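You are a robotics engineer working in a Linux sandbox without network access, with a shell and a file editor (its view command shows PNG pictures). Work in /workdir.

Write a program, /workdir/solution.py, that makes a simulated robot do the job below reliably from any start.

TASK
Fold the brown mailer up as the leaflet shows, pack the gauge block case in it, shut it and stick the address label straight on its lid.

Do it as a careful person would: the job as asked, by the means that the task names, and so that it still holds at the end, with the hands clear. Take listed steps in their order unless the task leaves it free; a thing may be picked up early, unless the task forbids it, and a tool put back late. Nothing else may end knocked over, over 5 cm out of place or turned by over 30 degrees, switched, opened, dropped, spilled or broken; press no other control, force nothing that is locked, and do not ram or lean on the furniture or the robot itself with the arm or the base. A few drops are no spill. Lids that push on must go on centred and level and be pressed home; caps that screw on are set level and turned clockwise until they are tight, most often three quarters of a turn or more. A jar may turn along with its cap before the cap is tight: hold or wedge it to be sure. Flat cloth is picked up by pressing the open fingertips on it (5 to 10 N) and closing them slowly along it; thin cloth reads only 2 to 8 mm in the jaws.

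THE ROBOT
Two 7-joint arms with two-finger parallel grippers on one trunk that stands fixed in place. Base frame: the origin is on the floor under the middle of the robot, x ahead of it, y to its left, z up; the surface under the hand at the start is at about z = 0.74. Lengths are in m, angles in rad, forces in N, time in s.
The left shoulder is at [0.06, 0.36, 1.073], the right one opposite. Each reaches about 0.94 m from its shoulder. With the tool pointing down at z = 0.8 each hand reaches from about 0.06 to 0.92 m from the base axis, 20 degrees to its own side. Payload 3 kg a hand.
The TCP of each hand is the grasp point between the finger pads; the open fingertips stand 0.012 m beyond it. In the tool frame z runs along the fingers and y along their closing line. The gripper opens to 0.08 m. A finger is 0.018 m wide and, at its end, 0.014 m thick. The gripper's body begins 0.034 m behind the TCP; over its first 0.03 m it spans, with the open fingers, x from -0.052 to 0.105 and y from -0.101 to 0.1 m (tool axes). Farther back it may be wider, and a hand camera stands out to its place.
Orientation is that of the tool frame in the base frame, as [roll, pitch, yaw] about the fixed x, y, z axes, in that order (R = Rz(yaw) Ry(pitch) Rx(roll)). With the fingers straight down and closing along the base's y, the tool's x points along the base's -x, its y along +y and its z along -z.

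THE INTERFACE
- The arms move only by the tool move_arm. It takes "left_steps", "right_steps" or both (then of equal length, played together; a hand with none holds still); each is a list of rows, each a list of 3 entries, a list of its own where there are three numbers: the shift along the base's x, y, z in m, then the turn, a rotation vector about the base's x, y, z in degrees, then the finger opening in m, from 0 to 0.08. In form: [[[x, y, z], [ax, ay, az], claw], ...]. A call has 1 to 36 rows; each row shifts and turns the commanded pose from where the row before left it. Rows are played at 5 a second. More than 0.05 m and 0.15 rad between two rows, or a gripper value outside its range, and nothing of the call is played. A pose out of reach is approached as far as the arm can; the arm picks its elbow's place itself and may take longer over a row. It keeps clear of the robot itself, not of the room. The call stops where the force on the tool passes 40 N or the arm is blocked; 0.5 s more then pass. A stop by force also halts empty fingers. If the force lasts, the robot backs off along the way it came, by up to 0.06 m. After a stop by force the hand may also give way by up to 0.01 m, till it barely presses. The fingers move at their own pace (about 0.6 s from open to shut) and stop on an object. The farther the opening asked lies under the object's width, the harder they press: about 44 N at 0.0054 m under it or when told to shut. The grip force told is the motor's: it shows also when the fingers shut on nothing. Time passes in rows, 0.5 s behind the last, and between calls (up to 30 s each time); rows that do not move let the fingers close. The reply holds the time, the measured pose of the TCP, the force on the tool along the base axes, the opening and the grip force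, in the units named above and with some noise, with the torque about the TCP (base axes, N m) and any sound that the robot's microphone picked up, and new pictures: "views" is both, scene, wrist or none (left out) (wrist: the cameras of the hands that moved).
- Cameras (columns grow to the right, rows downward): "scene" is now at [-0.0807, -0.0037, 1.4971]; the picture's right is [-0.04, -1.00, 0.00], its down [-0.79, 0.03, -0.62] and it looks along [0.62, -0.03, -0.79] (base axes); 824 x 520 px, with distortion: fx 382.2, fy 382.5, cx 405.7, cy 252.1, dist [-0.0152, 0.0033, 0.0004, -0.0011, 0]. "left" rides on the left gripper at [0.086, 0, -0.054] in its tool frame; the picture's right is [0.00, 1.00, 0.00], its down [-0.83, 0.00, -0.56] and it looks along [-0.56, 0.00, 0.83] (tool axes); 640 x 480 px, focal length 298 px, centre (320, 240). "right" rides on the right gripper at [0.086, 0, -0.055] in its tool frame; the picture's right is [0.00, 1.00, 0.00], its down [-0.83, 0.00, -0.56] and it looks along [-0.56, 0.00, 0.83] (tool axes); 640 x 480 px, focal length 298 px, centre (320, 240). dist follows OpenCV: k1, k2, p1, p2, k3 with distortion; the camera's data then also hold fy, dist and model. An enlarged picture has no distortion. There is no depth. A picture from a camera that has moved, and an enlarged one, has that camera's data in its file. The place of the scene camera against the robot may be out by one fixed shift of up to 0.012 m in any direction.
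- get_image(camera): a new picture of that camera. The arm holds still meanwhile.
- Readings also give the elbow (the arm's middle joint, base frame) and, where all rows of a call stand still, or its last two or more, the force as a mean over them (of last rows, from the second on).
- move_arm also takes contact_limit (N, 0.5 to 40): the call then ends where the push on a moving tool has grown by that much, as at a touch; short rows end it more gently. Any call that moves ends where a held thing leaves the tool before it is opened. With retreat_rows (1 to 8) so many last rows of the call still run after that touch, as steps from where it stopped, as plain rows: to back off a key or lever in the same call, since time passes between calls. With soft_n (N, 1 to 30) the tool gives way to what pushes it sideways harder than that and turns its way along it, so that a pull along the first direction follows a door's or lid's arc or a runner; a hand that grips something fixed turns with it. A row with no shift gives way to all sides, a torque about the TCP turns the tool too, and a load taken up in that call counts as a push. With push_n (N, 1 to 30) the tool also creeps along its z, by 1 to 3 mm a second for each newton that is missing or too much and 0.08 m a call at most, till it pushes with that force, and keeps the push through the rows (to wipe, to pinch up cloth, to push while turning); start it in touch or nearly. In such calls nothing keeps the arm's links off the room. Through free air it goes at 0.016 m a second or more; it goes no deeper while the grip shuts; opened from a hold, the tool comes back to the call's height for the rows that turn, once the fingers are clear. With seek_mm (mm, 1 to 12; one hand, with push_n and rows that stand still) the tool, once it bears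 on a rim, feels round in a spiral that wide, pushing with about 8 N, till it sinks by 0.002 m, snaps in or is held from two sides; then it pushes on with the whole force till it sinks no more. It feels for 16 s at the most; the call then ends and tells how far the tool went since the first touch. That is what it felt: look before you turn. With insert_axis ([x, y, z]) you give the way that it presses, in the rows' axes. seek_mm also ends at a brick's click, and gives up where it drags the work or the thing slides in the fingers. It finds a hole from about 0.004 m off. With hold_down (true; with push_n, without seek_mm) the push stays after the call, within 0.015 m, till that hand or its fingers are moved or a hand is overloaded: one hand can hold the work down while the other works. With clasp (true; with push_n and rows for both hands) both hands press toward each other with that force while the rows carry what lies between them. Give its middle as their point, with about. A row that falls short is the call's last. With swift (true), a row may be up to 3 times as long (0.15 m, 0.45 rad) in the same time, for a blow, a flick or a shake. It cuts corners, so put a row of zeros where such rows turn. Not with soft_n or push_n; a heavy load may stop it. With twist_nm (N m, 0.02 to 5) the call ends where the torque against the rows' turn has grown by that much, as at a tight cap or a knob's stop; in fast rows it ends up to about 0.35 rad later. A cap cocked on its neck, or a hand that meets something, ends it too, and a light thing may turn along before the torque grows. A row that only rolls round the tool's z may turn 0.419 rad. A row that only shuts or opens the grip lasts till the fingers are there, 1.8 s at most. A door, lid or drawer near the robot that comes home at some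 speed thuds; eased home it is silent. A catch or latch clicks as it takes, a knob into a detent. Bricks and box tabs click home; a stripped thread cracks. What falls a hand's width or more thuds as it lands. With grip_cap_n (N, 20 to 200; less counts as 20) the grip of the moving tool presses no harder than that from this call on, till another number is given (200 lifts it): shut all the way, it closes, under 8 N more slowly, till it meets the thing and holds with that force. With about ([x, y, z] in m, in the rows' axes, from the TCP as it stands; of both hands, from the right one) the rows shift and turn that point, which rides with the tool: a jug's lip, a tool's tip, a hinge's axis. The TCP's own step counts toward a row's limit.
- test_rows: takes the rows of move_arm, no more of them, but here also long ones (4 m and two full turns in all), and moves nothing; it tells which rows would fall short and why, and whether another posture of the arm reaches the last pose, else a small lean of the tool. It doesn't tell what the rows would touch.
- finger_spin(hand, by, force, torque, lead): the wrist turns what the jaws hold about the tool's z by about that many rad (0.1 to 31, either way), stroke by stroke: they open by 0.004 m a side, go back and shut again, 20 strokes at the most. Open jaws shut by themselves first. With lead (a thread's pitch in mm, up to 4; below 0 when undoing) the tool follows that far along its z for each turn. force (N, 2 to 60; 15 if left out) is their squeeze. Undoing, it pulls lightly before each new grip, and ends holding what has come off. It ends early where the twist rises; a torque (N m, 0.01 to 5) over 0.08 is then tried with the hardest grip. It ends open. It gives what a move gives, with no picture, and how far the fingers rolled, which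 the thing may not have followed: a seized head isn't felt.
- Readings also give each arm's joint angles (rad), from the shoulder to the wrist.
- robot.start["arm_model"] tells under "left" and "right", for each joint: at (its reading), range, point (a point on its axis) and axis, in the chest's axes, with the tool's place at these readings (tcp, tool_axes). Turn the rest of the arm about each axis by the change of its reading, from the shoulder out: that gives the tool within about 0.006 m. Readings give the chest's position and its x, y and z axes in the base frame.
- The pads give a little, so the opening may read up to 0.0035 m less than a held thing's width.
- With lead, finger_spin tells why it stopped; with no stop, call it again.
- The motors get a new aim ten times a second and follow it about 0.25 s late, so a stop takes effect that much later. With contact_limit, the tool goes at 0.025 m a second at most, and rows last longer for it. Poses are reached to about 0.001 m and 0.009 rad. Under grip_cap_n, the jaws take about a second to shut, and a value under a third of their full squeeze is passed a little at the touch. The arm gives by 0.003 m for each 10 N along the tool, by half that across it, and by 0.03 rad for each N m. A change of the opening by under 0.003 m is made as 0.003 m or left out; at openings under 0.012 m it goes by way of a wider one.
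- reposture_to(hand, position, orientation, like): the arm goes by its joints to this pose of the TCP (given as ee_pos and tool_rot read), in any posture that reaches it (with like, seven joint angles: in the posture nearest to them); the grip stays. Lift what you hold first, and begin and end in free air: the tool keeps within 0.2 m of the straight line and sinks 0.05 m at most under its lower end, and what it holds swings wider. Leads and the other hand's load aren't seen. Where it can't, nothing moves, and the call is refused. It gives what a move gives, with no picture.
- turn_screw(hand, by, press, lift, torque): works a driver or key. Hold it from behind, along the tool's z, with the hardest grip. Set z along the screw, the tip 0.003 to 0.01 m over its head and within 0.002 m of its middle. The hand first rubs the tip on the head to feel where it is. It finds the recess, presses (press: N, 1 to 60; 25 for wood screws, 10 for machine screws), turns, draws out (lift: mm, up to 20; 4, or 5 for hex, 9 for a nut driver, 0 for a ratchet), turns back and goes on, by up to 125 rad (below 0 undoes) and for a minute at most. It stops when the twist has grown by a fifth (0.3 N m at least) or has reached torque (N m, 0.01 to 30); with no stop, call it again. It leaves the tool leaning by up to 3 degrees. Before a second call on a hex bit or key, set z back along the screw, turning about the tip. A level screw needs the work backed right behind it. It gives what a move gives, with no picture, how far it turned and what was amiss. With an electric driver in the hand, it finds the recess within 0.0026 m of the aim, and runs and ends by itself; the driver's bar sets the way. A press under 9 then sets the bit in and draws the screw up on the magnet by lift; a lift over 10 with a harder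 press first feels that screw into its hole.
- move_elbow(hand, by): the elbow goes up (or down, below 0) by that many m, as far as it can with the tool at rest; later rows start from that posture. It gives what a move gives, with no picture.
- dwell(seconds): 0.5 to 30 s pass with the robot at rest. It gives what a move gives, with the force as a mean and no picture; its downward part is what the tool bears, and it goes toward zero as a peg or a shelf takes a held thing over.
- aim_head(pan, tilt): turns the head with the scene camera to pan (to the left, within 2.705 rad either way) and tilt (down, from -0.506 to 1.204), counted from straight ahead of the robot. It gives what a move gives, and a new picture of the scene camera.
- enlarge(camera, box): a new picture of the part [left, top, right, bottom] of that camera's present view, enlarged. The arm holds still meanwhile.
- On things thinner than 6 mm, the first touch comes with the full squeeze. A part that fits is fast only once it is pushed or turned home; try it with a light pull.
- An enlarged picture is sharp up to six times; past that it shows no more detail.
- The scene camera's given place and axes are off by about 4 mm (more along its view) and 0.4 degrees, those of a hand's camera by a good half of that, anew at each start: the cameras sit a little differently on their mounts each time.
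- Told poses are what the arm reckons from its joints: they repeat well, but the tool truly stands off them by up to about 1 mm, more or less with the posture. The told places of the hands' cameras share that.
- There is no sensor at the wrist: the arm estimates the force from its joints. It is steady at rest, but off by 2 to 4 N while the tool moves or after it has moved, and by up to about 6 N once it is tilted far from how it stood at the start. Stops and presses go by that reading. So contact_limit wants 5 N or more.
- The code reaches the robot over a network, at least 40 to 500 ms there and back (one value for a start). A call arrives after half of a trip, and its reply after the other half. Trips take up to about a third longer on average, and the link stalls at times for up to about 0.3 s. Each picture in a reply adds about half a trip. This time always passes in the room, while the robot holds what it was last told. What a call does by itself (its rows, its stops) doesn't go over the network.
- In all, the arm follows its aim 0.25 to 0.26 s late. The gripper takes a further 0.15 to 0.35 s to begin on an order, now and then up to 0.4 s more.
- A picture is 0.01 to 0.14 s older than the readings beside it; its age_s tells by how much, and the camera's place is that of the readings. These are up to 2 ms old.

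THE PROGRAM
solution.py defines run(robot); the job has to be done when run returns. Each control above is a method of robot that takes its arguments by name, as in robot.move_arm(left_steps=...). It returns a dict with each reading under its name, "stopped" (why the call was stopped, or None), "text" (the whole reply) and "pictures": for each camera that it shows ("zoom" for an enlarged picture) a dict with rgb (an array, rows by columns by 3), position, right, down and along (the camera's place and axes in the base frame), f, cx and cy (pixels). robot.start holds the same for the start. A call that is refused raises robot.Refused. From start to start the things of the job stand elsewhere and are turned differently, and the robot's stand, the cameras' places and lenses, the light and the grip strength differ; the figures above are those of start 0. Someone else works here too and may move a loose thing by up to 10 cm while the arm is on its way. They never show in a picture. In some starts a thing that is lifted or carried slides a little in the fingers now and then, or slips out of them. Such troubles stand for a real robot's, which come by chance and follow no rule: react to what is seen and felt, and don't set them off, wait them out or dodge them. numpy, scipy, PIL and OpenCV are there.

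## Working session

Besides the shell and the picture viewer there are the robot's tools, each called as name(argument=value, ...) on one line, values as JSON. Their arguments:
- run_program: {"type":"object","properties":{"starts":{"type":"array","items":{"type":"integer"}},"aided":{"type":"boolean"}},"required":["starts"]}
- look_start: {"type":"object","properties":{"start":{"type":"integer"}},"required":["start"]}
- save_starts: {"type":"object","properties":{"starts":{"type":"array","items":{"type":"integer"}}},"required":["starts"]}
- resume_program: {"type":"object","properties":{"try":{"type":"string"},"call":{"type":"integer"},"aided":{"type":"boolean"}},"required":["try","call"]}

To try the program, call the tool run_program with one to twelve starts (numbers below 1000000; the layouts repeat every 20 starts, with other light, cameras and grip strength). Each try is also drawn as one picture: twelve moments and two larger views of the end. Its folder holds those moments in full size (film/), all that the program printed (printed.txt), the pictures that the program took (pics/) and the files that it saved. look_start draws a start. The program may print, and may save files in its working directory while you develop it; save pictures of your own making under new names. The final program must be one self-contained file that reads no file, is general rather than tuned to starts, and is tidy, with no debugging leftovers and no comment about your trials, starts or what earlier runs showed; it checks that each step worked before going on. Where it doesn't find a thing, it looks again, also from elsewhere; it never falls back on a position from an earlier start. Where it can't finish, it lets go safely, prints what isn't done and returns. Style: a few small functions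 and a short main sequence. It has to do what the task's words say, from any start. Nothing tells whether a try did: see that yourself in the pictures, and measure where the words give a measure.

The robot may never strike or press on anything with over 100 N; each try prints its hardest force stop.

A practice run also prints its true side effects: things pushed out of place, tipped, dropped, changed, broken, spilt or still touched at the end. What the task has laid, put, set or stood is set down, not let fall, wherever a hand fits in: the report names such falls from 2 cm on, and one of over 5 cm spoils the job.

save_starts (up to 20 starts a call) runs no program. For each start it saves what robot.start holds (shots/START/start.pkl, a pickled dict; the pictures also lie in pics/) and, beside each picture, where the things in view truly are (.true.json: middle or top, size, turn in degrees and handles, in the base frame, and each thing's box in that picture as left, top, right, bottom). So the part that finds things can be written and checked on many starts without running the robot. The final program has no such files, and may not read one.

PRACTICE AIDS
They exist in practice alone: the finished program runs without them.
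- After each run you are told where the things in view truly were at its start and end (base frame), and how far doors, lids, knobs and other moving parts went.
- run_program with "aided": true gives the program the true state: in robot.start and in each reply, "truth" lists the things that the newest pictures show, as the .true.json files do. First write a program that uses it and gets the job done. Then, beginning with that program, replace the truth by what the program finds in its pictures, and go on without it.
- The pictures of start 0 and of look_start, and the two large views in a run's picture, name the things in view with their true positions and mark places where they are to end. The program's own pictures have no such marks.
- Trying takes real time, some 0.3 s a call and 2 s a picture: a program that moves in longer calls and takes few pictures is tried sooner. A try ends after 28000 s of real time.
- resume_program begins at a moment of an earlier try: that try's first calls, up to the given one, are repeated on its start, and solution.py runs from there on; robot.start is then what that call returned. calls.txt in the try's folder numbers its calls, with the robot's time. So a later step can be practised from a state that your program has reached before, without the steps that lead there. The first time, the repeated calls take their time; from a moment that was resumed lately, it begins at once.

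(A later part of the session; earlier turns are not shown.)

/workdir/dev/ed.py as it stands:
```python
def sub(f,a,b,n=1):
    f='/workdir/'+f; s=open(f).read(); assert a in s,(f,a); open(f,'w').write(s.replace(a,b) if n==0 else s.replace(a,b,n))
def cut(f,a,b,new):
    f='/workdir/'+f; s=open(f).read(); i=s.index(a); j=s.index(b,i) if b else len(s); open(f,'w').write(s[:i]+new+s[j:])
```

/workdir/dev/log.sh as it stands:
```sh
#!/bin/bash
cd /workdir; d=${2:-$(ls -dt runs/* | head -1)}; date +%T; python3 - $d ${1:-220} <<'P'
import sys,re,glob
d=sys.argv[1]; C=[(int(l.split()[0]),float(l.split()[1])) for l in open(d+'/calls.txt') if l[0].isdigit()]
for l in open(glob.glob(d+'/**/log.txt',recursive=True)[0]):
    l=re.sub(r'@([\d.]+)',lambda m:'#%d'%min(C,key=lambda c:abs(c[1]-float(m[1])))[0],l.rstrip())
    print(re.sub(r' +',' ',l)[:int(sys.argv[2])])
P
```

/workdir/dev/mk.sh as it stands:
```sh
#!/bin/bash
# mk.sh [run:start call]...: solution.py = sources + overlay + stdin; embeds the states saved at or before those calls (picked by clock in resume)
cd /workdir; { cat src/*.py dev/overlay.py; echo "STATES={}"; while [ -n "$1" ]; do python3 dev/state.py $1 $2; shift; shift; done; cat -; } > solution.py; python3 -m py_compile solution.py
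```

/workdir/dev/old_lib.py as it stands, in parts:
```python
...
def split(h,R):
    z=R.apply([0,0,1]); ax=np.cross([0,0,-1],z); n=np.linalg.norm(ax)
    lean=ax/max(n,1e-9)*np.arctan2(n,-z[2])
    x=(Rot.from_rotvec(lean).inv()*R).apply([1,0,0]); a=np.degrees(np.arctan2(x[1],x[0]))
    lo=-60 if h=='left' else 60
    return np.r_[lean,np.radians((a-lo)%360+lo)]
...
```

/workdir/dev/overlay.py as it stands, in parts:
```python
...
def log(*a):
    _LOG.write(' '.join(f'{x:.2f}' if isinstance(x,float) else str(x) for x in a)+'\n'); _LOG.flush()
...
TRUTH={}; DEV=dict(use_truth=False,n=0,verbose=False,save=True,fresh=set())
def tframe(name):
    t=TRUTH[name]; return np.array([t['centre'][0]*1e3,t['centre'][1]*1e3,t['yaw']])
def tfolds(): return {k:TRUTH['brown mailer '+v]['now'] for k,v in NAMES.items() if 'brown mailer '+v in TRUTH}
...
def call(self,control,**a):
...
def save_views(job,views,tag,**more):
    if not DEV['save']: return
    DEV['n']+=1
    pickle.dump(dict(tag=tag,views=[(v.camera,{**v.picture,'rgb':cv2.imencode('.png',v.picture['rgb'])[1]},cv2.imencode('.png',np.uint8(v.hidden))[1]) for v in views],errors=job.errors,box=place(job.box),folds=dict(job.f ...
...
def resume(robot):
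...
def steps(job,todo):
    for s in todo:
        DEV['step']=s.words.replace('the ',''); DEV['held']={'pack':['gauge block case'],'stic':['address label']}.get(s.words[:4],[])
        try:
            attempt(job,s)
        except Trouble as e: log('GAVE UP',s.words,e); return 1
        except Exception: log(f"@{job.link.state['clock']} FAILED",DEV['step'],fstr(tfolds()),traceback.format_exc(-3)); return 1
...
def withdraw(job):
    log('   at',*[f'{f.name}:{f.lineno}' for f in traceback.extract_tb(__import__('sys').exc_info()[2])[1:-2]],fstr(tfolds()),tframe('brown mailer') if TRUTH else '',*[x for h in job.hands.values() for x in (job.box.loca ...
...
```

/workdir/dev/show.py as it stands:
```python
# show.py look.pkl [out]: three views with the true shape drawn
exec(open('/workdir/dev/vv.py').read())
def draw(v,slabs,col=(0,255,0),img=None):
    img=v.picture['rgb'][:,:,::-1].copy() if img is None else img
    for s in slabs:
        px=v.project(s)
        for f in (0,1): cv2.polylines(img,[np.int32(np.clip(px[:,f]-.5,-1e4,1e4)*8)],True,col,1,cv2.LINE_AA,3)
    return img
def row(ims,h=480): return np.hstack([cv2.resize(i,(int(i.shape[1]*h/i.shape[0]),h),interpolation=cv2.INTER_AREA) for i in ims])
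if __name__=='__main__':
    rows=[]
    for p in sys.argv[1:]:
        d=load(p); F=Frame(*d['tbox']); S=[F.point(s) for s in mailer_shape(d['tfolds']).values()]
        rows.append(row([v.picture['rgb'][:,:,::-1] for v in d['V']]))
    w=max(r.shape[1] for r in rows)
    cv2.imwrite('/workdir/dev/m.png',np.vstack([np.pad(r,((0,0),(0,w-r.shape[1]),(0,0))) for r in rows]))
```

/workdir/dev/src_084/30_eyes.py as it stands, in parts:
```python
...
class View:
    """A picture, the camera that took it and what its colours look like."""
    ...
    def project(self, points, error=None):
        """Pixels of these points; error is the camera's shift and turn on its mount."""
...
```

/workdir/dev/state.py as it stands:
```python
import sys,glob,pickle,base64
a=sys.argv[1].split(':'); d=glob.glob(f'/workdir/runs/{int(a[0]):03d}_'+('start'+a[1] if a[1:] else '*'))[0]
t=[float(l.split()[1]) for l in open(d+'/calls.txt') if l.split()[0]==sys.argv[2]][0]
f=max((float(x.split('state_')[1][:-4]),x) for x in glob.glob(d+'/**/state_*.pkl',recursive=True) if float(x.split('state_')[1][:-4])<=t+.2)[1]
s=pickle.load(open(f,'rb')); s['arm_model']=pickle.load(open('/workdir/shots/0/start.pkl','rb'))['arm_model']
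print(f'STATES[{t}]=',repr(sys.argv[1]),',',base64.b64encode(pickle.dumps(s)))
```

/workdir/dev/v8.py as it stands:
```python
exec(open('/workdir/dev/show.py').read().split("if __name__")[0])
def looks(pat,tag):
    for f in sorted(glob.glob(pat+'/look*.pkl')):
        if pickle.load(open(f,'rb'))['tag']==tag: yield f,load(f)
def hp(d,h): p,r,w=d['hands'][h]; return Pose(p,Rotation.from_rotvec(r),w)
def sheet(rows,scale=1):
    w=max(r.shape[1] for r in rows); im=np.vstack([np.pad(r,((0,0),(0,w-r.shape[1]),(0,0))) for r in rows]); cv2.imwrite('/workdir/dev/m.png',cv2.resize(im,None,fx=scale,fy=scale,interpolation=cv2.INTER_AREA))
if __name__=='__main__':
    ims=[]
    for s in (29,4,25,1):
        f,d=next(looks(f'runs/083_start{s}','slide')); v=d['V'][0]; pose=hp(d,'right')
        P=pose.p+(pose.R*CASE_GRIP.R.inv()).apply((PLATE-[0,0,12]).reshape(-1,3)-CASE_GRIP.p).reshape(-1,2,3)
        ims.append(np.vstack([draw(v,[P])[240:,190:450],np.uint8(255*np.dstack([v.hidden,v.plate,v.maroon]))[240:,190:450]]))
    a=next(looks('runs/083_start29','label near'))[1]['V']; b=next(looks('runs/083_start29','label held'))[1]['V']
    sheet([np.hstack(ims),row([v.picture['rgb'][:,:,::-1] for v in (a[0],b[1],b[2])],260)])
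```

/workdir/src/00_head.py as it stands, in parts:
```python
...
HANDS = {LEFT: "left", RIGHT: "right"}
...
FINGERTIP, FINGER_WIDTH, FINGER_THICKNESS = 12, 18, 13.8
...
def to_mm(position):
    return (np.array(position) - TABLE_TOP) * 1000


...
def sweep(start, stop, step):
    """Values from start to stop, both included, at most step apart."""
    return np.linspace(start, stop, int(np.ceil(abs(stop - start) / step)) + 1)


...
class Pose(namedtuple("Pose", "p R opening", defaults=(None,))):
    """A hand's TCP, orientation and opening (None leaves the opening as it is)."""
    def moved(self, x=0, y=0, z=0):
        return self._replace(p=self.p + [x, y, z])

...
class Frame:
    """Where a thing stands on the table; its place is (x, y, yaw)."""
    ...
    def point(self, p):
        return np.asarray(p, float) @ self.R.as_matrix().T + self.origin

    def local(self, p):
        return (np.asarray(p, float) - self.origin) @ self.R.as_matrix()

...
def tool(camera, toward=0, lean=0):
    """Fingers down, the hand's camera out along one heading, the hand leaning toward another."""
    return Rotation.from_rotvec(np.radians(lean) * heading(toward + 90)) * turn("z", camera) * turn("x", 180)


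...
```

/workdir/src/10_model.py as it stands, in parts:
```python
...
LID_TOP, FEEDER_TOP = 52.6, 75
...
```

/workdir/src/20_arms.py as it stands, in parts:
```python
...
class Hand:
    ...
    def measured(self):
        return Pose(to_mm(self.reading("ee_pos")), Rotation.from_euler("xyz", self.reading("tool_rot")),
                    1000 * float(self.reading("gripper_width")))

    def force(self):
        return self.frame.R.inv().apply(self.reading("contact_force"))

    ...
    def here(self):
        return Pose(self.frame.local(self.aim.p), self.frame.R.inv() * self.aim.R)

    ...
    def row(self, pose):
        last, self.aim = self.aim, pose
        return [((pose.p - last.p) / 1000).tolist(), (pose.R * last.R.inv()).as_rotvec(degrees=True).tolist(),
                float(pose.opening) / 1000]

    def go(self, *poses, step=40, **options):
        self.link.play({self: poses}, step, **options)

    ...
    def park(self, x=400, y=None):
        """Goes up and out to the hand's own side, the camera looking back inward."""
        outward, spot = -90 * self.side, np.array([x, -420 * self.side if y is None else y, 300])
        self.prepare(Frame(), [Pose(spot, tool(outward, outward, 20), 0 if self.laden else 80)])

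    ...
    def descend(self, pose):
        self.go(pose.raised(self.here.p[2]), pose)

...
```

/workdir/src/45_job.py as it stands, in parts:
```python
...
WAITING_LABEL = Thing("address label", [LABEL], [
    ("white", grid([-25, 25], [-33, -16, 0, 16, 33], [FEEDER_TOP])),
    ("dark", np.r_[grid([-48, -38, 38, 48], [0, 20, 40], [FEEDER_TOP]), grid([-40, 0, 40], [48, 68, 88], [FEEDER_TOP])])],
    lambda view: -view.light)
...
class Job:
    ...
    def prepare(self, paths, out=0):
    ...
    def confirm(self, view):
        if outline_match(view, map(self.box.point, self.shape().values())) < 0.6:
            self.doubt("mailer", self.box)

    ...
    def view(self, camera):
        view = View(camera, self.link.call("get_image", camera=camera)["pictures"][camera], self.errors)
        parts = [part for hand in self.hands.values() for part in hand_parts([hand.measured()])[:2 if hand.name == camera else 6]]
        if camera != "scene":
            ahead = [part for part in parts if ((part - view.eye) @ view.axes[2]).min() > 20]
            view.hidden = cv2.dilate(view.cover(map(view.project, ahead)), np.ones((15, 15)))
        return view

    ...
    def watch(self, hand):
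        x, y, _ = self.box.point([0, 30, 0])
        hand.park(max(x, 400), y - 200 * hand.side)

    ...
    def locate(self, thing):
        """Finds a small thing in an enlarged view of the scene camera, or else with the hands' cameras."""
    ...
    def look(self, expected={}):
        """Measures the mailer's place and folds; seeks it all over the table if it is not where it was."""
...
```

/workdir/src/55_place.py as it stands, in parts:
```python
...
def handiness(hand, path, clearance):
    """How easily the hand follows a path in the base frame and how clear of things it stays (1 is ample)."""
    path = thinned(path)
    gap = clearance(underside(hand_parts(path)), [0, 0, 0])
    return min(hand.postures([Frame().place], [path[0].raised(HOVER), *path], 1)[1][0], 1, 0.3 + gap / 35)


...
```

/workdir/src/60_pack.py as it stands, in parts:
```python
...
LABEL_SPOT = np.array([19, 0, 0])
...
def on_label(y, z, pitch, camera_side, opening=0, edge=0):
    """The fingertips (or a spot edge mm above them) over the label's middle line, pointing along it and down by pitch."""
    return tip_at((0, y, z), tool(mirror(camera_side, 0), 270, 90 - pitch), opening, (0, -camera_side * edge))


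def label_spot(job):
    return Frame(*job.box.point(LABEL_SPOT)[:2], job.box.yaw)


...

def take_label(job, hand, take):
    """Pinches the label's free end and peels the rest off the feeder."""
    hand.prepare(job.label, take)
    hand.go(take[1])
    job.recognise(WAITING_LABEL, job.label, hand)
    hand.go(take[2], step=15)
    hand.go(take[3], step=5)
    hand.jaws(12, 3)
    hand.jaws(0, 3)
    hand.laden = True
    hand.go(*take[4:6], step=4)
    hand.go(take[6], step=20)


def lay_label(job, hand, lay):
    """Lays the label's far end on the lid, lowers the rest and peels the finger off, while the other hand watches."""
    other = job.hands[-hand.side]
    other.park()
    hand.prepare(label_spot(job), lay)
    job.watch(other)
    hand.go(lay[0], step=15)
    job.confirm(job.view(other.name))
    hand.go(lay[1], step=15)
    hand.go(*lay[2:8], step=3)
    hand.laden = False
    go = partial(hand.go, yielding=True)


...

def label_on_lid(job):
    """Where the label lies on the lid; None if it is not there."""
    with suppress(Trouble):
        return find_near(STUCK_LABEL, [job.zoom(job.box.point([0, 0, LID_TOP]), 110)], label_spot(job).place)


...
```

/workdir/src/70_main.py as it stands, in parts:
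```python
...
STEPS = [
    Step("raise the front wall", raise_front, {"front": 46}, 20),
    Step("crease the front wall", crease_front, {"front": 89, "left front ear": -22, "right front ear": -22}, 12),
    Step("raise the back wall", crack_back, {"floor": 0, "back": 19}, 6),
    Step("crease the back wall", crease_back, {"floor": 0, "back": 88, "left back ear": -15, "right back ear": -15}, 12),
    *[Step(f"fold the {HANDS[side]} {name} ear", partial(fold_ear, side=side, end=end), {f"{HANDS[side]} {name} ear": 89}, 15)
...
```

```bash
cd /workdir; python3 - <<'E'
import sys; sys.path.insert(0,'dev')
from ed import *
cut('src/60_pack.py','def label_spot','def take_label','''def taking(side, pitch):
    """From high above to the label's free end, and up again with it."""
    way = ((-58, 115, 30), (-58, 83, 30), (-28, 75, 30), (-28, 90, 0), (-34, 135, 0))
    return [on_label(20, 252, 46, side, 30), *[on_label(y, z, pitch, side, w) for y, z, w in way], on_label(20, 252, 46, side)]


def laying(side):
    """The ways to roll the label onto the lid, to bring the upper finger down on it, and to peel the lower one off."""
    way = ((-11, 135, 48), (-11, 106, 48), (-11, 99, 48), (-18, 84, 48), (-22, 73, 48), (-24, 66, 48), (-25, 64, 75), (-22, 65, 105))
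    return ([on_label(*spot, side) for spot in way], [on_label(*way[-1], side, w, -w / 2) for w in sweep(4, 32, 4)],
            [on_label(22.4, LID_TOP - 5.5, 105, side, w, w / 2 + FINGER_THICKNESS) for w in sweep(32, 76, 4)])


def label_spot(job):
    return Frame(*job.box.point(LABEL_SPOT)[:2], job.box.yaw)


def label_grip(job):
    """The handiest hand for taking and laying the label, the side of its camera and its pitch at the feeder."""
    clearance, picks = job.room.clearance([]), []
    for hand, side, pitch in product(job.hands.values(), HANDS, (46, 54)):
        merit = min(handiness(hand, list(map(frame.pose, path)), clearance)
                    for frame, path in ((job.label, taking(side, pitch)), (label_spot(job), sum(laying(side), []))))
        picks.append((min(merit, 0.7) - pitch / 80, hand, side, pitch))
    return max(picks, key=lambda pick: pick[0])[1:]


''')
cut('src/60_pack.py','def lay_label','def label_on_lid','''def lay_label(job, hand, side):
    """Lays the label's far end on the lid and lowers the rest; one finger then holds it down while the other peels off."""
    other, (lower, spread, peel) = job.hands[-hand.side], laying(side)
    other.park()
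    hand.prepare(label_spot(job), [*lower, peel[-1]])
    job.watch(other)
    hand.go(lower[0], step=15)
    job.confirm(job.view(other.name))
    hand.go(lower[1], step=15)
    hand.go(*lower[2:], step=3)
    hand.laden = False
    hand.go(*spread, spread[-1], yielding=True)
    hand.go(peel[0], step=1.5, yielding=True)
    hand.go(*peel, peel[-1], peel[-1].moved(y=-2, z=12), yielding=True)


def stick_label(job):
    if not any(hand.laden for hand in job.hands.values()):
        job.label = job.locate(WAITING_LABEL)
        hand, side, pitch = label_grip(job)
        take_label(job, hand, taking(side, pitch))
        job.lay_label = partial(lay_label, job, hand, side)
    job.lay_label()


''')
E
dev/mk.sh 85:43 939 <<'E'
def run(robot):
    job=resume(robot); L,R=job.hands.values(); DEV['held']=['address label']; L.frame=label_spot(job)
    side=1 if L.here.R.apply([1,0,0])[0]>0 else -1; lower,spread,peel=laying(side); log(side,L.here.p,lower[0].p,tframe('brown mailer'),job.box.place)
    R.prepare(job.box,[Pose(np.array([190,0,120.]),tool(0,0,45),80)]); R.descend(Pose(np.array([190,0,120.]),tool(0,0,45),80)); V=[]
    def shot(tag):
        v=job.view('right'); u=v.project(job.box.point([19,0,65])); V.append(View('right',job.link.call('enlarge',camera='right',box=np.r_[u-[80,60],u+[80,60]].astype(int).tolist())['pictures']['zoom'],job.errors))
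        t=TRUTH['address label']; log(tag,L.force(),L.measured().opening,Frame(*tframe('brown mailer')).local(to_mm(t['centre'])),t.get('tilt'),tframe('brown mailer'),tfolds().get('lid'))
    L.go(lower[0],lower[1],step=15); L.go(*lower[2:6],step=3); shot('48')
    L.go(lower[6],step=3); shot('75'); L.go(lower[7],step=3); shot('105')
    L.go(*spread,spread[-1],yielding=True); shot('spread'); L.go(peel[0],step=1.5,yielding=True); shot('pressed')
    L.go(*peel[:4],yielding=True); shot('peel'); L.go(*peel[4:],peel[-1],yielding=True); shot('peeled'); L.go(peel[-1].moved(y=-2,z=12)); L.go(L.here.moved(z=60)); shot('up')
    save_views(job,V,'lay'); withdraw(job); job.look(); label_on_lid(job); steps(job,STEPS[-1:])
E
```

```text
(no output)
```

resume_program(try="085_start43", call=939, aided=true)

```text
start 43: the program ran to its end; ended at 1648 s after 74 calls; force stops 0; side effects: none; picture: runs/086_start43/film.png
truly, at the start (base frame, m): brown mailer middle [0.439, 0.055, 0.741], turned -91.0 degrees; gauge block case middle [0.638, -0.16, 0.752], turned 154.0 degrees; brown mailer inside top [0.443, 0.055, 0.743], turned -91.0 degrees; address label middle [0.587, 0.318, 0.815], turned -95.0 degrees; triangle plug gauge middle [0.536, -0.357, 0.786], turned -90.0 degrees; small round plug gauge middle [0.48, -0.357, 0.786], turned -90.0 degrees; large round plug gauge middle [0.592, -0.357, 0.786], turned -90.0 degrees; square plug gauge middle [0.424, -0.357, 0.786], turned -90.0 degrees; brown mailer right inner wall middle [0.436, -0.113, 0.741], turned to 0.0 degrees (shut 90.0, open 0.0); gauge holder middle [0.508, -0.357, 0.748], turned -90.0 degrees; brown mailer right wall top middle [0.436, -0.086, 0.741], turned to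 0.0 degrees (shut 90.0, open 0.0); brown mailer right back ear middle [0.512, -0.054, 0.741], turned to 0.0 degrees (shut 90.0, open 0.0); brown mailer right lid wing middle [0.591, -0.043, 0.741], turned to 0.0 degrees (shut 90.0, open 0.0); brown mailer right outer wall middle [0.437, -0.058, 0.741], turned to -0.0 degrees (shut 90.0, open 0.0); brown mailer right front ear middle [0.361, -0.051, 0.741], turned to -0.0 degrees (shut 90.0, open 0.0); brown mailer back wall middle [0.516, 0.053, 0.741], turned to -0.0 degrees (shut 90.0, open 0.0)
truly, at the end (base frame, m): brown mailer middle [0.481, 0.127, 0.741], turned -77.0 degrees; address label middle [0.486, 0.107, 0.79], turned -77.0 degrees; brown mailer right wall top middle [0.5, 0.044, 0.791], turned to 82.7 degrees (shut 90.0, open 0.0); brown mailer left wall top middle [0.462, 0.21, 0.791], turned to 87.2 degrees (shut 90.0, open 0.0); label feeder middle [0.629, 0.314, 0.777], turned -95.0 degrees; brown mailer right outer wall middle [0.501, 0.041, 0.766], turned to 89.5 degrees (shut 90.0, open 0.0); brown mailer right lid wing middle [0.498, 0.053, 0.77], turned to 91.3 degrees (shut 90.0, open 0.0); brown mailer right inner wall middle [0.499, 0.048, 0.767], turned to 96.4 degrees (shut 90.0, open 0.0); brown mailer right front ear middle [0.471, 0.038, 0.765], turned to 89.4 degrees (shut 90.0, open 0.0); brown mailer left outer wall middle [0.461, 0.214, 0.766], turned to 89.4 degrees (shut 90.0, open 0.0); brown mailer left lid wing middle [0.464, 0.201, 0.771], turned to 95.2 degrees (shut 90.0, open 0.0); brown mailer left inner wall middle [0.462, 0.207, 0.767], turned to 92.0 degrees (shut 90.0, open 0.0); brown mailer left front ear middle [0.432, 0.203, 0.765], turned to 89.4 degrees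 (shut 90.0, open 0.0); brown mailer lid middle [0.481, 0.127, 0.788], turned to 91.5 degrees (shut 90.0, open 0.0); brown mailer back wall middle [0.531, 0.139, 0.766], turned to 91.2 degrees (shut 90.0, open 0.0); brown mailer front wall middle [0.429, 0.115, 0.766], turned to 89.4 degrees (shut 90.0, open 0.0)
truly, parts that move: brown mailer right inner wall turns from 90 (shut) to 0 (open) degrees: 0 at the start, 0 to 138.5 on the way, 96.4 at the end; brown mailer right wall top turns from 90 (shut) to 0 (open) degrees: 0 at the start, -0.7 to 84.6 on the way, 82.7 at the end; brown mailer right back ear turns from 90 (shut) to 0 (open) degrees: 0 at the start, -26 to 152 on the way, 89.5 at the end; brown mailer right lid wing turns from 90 (shut) to 0 (open) degrees: 0 at the start, 0 to 157.6 on the way, 91.3 at the end; brown mailer right outer wall turns from 90 (shut) to 0 (open) degrees: -0 at the start, -0 to 90.6 on the way, 89.5 at the end; brown mailer right front ear turns from 90 (shut) to 0 (open) degrees: -0 at the start, -37.8 to 153.4 on the way, 89.4 at the end; brown mailer back wall turns from 90 (shut) to 0 (open) degrees: -0 at the start, -0.1 to 147.2 on the way, 91.2 at the end; brown mailer left inner wall turns from 90 (shut) to 0 (open) degrees: 0 at the start, 0 to 129.3 on the way, 92 at the end
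```

```bash
cd /workdir; dev/log.sh 200 runs/086_start43; python3 - <<'E'
exec(open("/workdir/dev/v8.py").read().split("\nif __name__")[0])
V=next(looks('runs/086_start43','lay'))[1]['V']; I=[v.picture['rgb'][:,:,::-1] for v in V]
sheet([row(I[:4],300),row(I[4:],300)])
E
```

```text
22:45:37
-1 [ -0.2 -15.5 143.8] [ -0. -19. 143.9] [496. 129. -77.] [498. 130.3 -76.9]
48 [-0.3 3.6 2. ] 0.40 [22. 6.2 63. ] 4 [496. 129. -77.] 91.50
75 [1.5 4.5 1.5] 0.40 [21.5 4.3 62. ] 4 [496. 129. -77.] 91.50
#951 BOX JUMP [0.496, 0.129, 0.741] -77.00 -> [0.485, 0.126, 0.741] -77.00 [0.4833, 0.1068, 0.8168] [0.5407, -0.0548, 0.8602]
105 [-3.1 2.1 -0.3] 0.40 [20.6 13.7 63. ] 2 [485. 126. -77.] 91.20
spread [-2.1 2.2 0.4] 31.80 [20.6 13.7 63. ] 4 [481. 125. -77.] 91.20
pressed [-4. -0.4 9.9] 31.20 [20.6 13.7 60. ] 2 [481. 125. -77.] 91.50
peel [-0.2 5.7 9.5] 44.00 [20.6 13.7 63. ] 3 [483. 125. -77.] 91.40
peeled [1.3 4.4 9.6] 76.40 [20.6 0.4 50. ] 3 [483. 125. -77.] 91.40
up [-0.7 1.1 0.1] 76.20 [20.6 0.4 50. ] 3 [480. 126. -77.] 91.40
 at FW=89 BW=91 L=91 TF=88 LFE=89 LOW=89 LWT=87 LIW=92 LLW=95 RBE=90 RFE=89 ROW=90 RWT=83 RIW=96 RLW=91 [480. 126. -77.] [ 19.5 -26.8 144.5] [-0.7 1.1 0.1] [189.8 -0.3 120.2] [ 1.8 -3.2 0.7]
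 label on lid (array([21.2, -2.6]), np.float64(-0.2))
END addre [20.6 0.4 50. ] 0.00 3 gauge [ 5.2 31.6 15. ] -8.00 0 L=91 TF=88 FW=89 BW=91
 label on lid (array([21.1, -2.6]), np.float64(-0.2))
END addre [20.6 0.4 50. ] 0.00 3 gauge [ 5.2 31.6 15. ] -8.00 0 L=91 TF=88 FW=89 BW=91
#1009 press label down: L=92 err [ 1.6 1.2 -0.1] F 11
 label on lid (array([21.1, -3.7]), np.float64(-0.1))
END addre [20.6 0.4 50. ] 0.00 3 gauge [ 6. 30.4 15. ] -8.00 0 L=92 TF=88 FW=89 BW=91
```

View /workdir/dev/m.png

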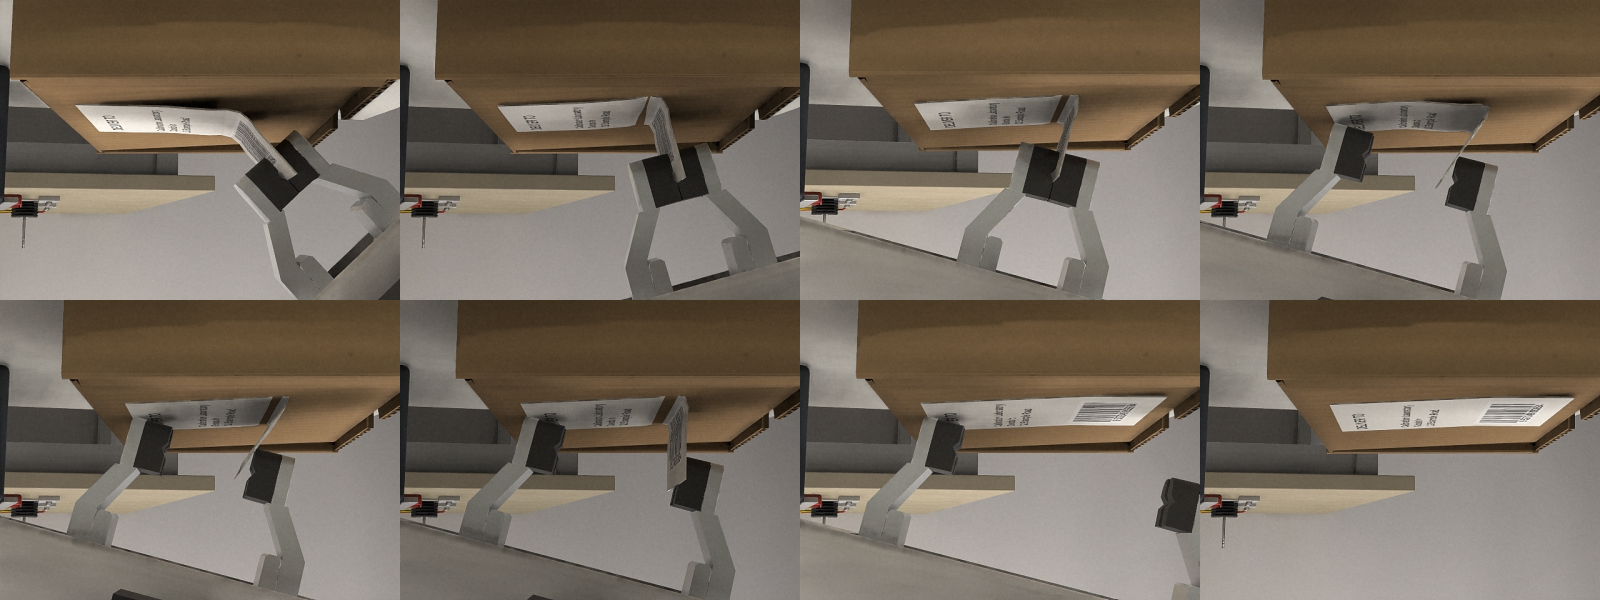

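```bash
cd /workdir; python3 - <<'E'
import sys; sys.path.insert(0,'dev')
from ed import *
cut('src/60_pack.py','def laying','def label_spot','''def laying(side):
    """The ways to roll the label onto the lid, to bring the upper finger down on it, and to peel the lower one off."""
    lower = ((-11, 135, 48), (-11, 106, 48), (-11, 99, 48), (-18, 84, 48), (-22, 73, 48), (-23, 66, 48), (-19.5, 68, 62), (-16, 69, 75))
    return ([on_label(*spot, side) for spot in lower],
            [on_label(-16 - 0.41 * w, 69, 75 + 0.68 * w, side, w, -w / 2) for w in sweep(4, 44, 4)],
            [on_label(22, LID_TOP - 5.5, 105, side, w, w / 2 + FINGER_THICKNESS) for w in sweep(44, 80, 4)])


''')
E
dev/mk.sh 85:43 939 <<'E'
def run(robot):
    job=resume(robot); L,R=job.hands.values(); DEV['held']=['address label']; L.frame=label_spot(job)
    side=1 if L.here.R.apply([1,0,0])[0]>0 else -1; lower,spread,peel=laying(side)
    R.prepare(job.box,[Pose(np.array([190,0,120.]),tool(0,0,45),80)]); R.descend(Pose(np.array([190,0,120.]),tool(0,0,45),80)); V=[]; v=job.view('right')
    def shot(tag):
        u=v.project(job.box.point([19,0,65])); V.append(View('right',job.link.call('enlarge',camera='right',box=np.r_[u-[80,60],u+[80,60]].astype(int).tolist())['pictures']['zoom'],job.errors))
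        t=TRUTH['address label']; log(tag,L.force(),L.measured().opening,Frame(*tframe('brown mailer')).local(to_mm(t['centre'])),t.get('tilt'),tframe('brown mailer'),tfolds().get('lid'))
    L.go(lower[0],lower[1],step=15); L.go(*lower[2:6],step=3); shot('48')
    L.go(*lower[6:],step=3); shot('75'); L.go(*spread[:5],yielding=True); shot('half')
    L.go(*spread[5:],spread[-1],yielding=True); shot('spread'); L.go(peel[0],step=1.5,yielding=True); shot('pressed')
    L.go(*peel[:4],yielding=True); shot('peel'); L.go(*peel[4:],peel[-1],yielding=True); shot('peeled'); L.go(peel[-1].moved(y=-2,z=12)); L.go(L.here.moved(z=60)); shot('up')
    save_views(job,V,'lay')
E
```

```text
(no output)
```

resume_program(try="085_start43", call=939, aided=true)

```text
start 43: the program ran to its end; ended at 1571 s after 23 calls; force stops 0; side effects: none; picture: runs/087_start43/film.png
truly, at the start (base frame, m): brown mailer middle [0.439, 0.055, 0.741], turned -91.0 degrees; gauge block case middle [0.638, -0.16, 0.752], turned 154.0 degrees; brown mailer inside top [0.443, 0.055, 0.743], turned -91.0 degrees; address label middle [0.587, 0.318, 0.815], turned -95.0 degrees; triangle plug gauge middle [0.536, -0.357, 0.786], turned -90.0 degrees; small round plug gauge middle [0.48, -0.357, 0.786], turned -90.0 degrees; large round plug gauge middle [0.592, -0.357, 0.786], turned -90.0 degrees; square plug gauge middle [0.424, -0.357, 0.786], turned -90.0 degrees; brown mailer right inner wall middle [0.436, -0.113, 0.741], turned to 0.0 degrees (shut 90.0, open 0.0); gauge holder middle [0.508, -0.357, 0.748], turned -90.0 degrees; brown mailer right wall top middle [0.436, -0.086, 0.741], turned to 0.0 degrees (shut 90.0, open 0.0); brown mailer right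 back ear middle [0.512, -0.054, 0.741], turned to 0.0 degrees (shut 90.0, open 0.0); brown mailer right lid wing middle [0.591, -0.043, 0.741], turned to 0.0 degrees (shut 90.0, open 0.0); brown mailer right outer wall middle [0.437, -0.058, 0.741], turned to -0.0 degrees (shut 90.0, open 0.0); brown mailer right front ear middle [0.361, -0.051, 0.741], turned to -0.0 degrees (shut 90.0, open 0.0); brown mailer back wall middle [0.516, 0.053, 0.741], turned to -0.0 degrees (shut 90.0, open 0.0)
truly, at the end (base frame, m): brown mailer inside top [0.492, 0.129, 0.743], turned -79.0 degrees; address label middle [0.495, 0.108, 0.79], turned -80.0 degrees; brown mailer lid middle [0.489, 0.128, 0.788], turned to 91.4 degrees (shut 90.0, open 0.0); brown mailer right wall top middle [0.504, 0.044, 0.791], turned to 82.8 degrees (shut 90.0, open 0.0); brown mailer front wall middle [0.436, 0.118, 0.766], turned to 89.3 degrees (shut 90.0, open 0.0); brown mailer tuck flap middle [0.439, 0.119, 0.765], turned to 88.1 degrees (shut 90.0, open 0.0); brown mailer right lid wing middle [0.502, 0.053, 0.77], turned to 91.3 degrees (shut 90.0, open 0.0); brown mailer right inner wall middle [0.503, 0.048, 0.767], turned to 96.3 degrees (shut 90.0, open 0.0); brown mailer right front ear middle [0.474, 0.039, 0.765], turned to 89.4 degrees (shut 90.0, open 0.0); brown mailer right outer wall middle [0.504, 0.041, 0.766], turned to 89.5 degrees (shut 90.0, open 0.0); brown mailer back wall middle [0.539, 0.137, 0.766], turned to 91.3 degrees (shut 90.0, open 0.0); brown mailer left wall top middle [0.473, 0.212, 0.791], turned to 87.3 degrees (shut 90.0, open 0.0); brown mailer left lid wing middle [0.475, 0.202, 0.771], turned to 95.2 degrees (shut 90.0, open 0.0); brown mailer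 left inner wall middle [0.473, 0.208, 0.767], turned to 91.9 degrees (shut 90.0, open 0.0); brown mailer left front ear middle [0.443, 0.206, 0.765], turned to 89.4 degrees (shut 90.0, open 0.0); brown mailer left outer wall middle [0.472, 0.215, 0.766], turned to 89.4 degrees (shut 90.0, open 0.0)
truly, parts that move: brown mailer right inner wall turns from 90 (shut) to 0 (open) degrees: 0 at the start, 0 to 96.3 on the way, 96.3 at the end; brown mailer right wall top turns from 90 (shut) to 0 (open) degrees: 0 at the start, 0 to 82.8 on the way, 82.8 at the end; brown mailer right back ear turns from 90 (shut) to 0 (open) degrees: 0 at the start, 0 to 0 on the way, 0 at the end; brown mailer right lid wing turns from 90 (shut) to 0 (open) degrees: 0 at the start, 0 to 91.3 on the way, 91.3 at the end; brown mailer right outer wall turns from 90 (shut) to 0 (open) degrees: -0 at the start, -0 to 89.5 on the way, 89.5 at the end; brown mailer right front ear turns from 90 (shut) to 0 (open) degrees: -0 at the start, -0 to 89.4 on the way, 89.4 at the end; brown mailer back wall turns from 90 (shut) to 0 (open) degrees: -0 at the start, -0 to 91.3 on the way, 91.3 at the end; brown mailer lid turns from 90 (shut) to 0 (open) degrees: 91.5 at the start, 91.4 to 91.5 on the way, 91.4 at the end
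```

```bash
cd /workdir; dev/log.sh 200 runs/087_start43; python3 - <<'E'
exec(open("/workdir/dev/v8.py").read().split("\nif __name__")[0])
V=next(looks('runs/087_start43','lay'))[1]['V']; I=[v.picture['rgb'][:,:,::-1][::-1,::-1] for v in V]
sheet([row(I[:4],240),row(I[4:],240)])
E
```

```text
22:49:11
48 [-0.2 1.6 2.2] 0.40 [21.2 7.4 63. ] 5 [496. 129. -77.] 91.50
75 [-0.1 3. 0. ] 0.40 [21.4 12.5 66. ] 3 [497. 129. -77.] 91.50
#950 BOX JUMP [0.497, 0.129, 0.741] -77.00 -> [0.488, 0.127, 0.741] -78.00 [0.4883, 0.1077, 0.8219] [0.5406, -0.0546, 0.8601]
half [-0.7 1.8 0.7] 19.80 [21.1 12.9 73. ] 41 [488. 127. -78.] 91.50
spread [-1.5 1.7 -0.4] 43.80 [21.7 10.7 71. ] 37 [488. 127. -78.] 91.50
pressed [-2.2 1.9 9.3] 43.40 [21.7 10.7 69. ] 36 [488. 127. -78.] 91.50
peel [0.4 6.4 9.6] 56.20 [21. 2.7 53. ] 5 [491. 127. -78.] 91.50
peeled [0.5 5.7 9.9] 80.00 [22. 2.5 52. ] 4 [491. 128. -78.] 91.40
up [-0.9 1.1 0.5] 80.00 [21. 3.1 50. ] 3 [488. 128. -79.] 91.40
```

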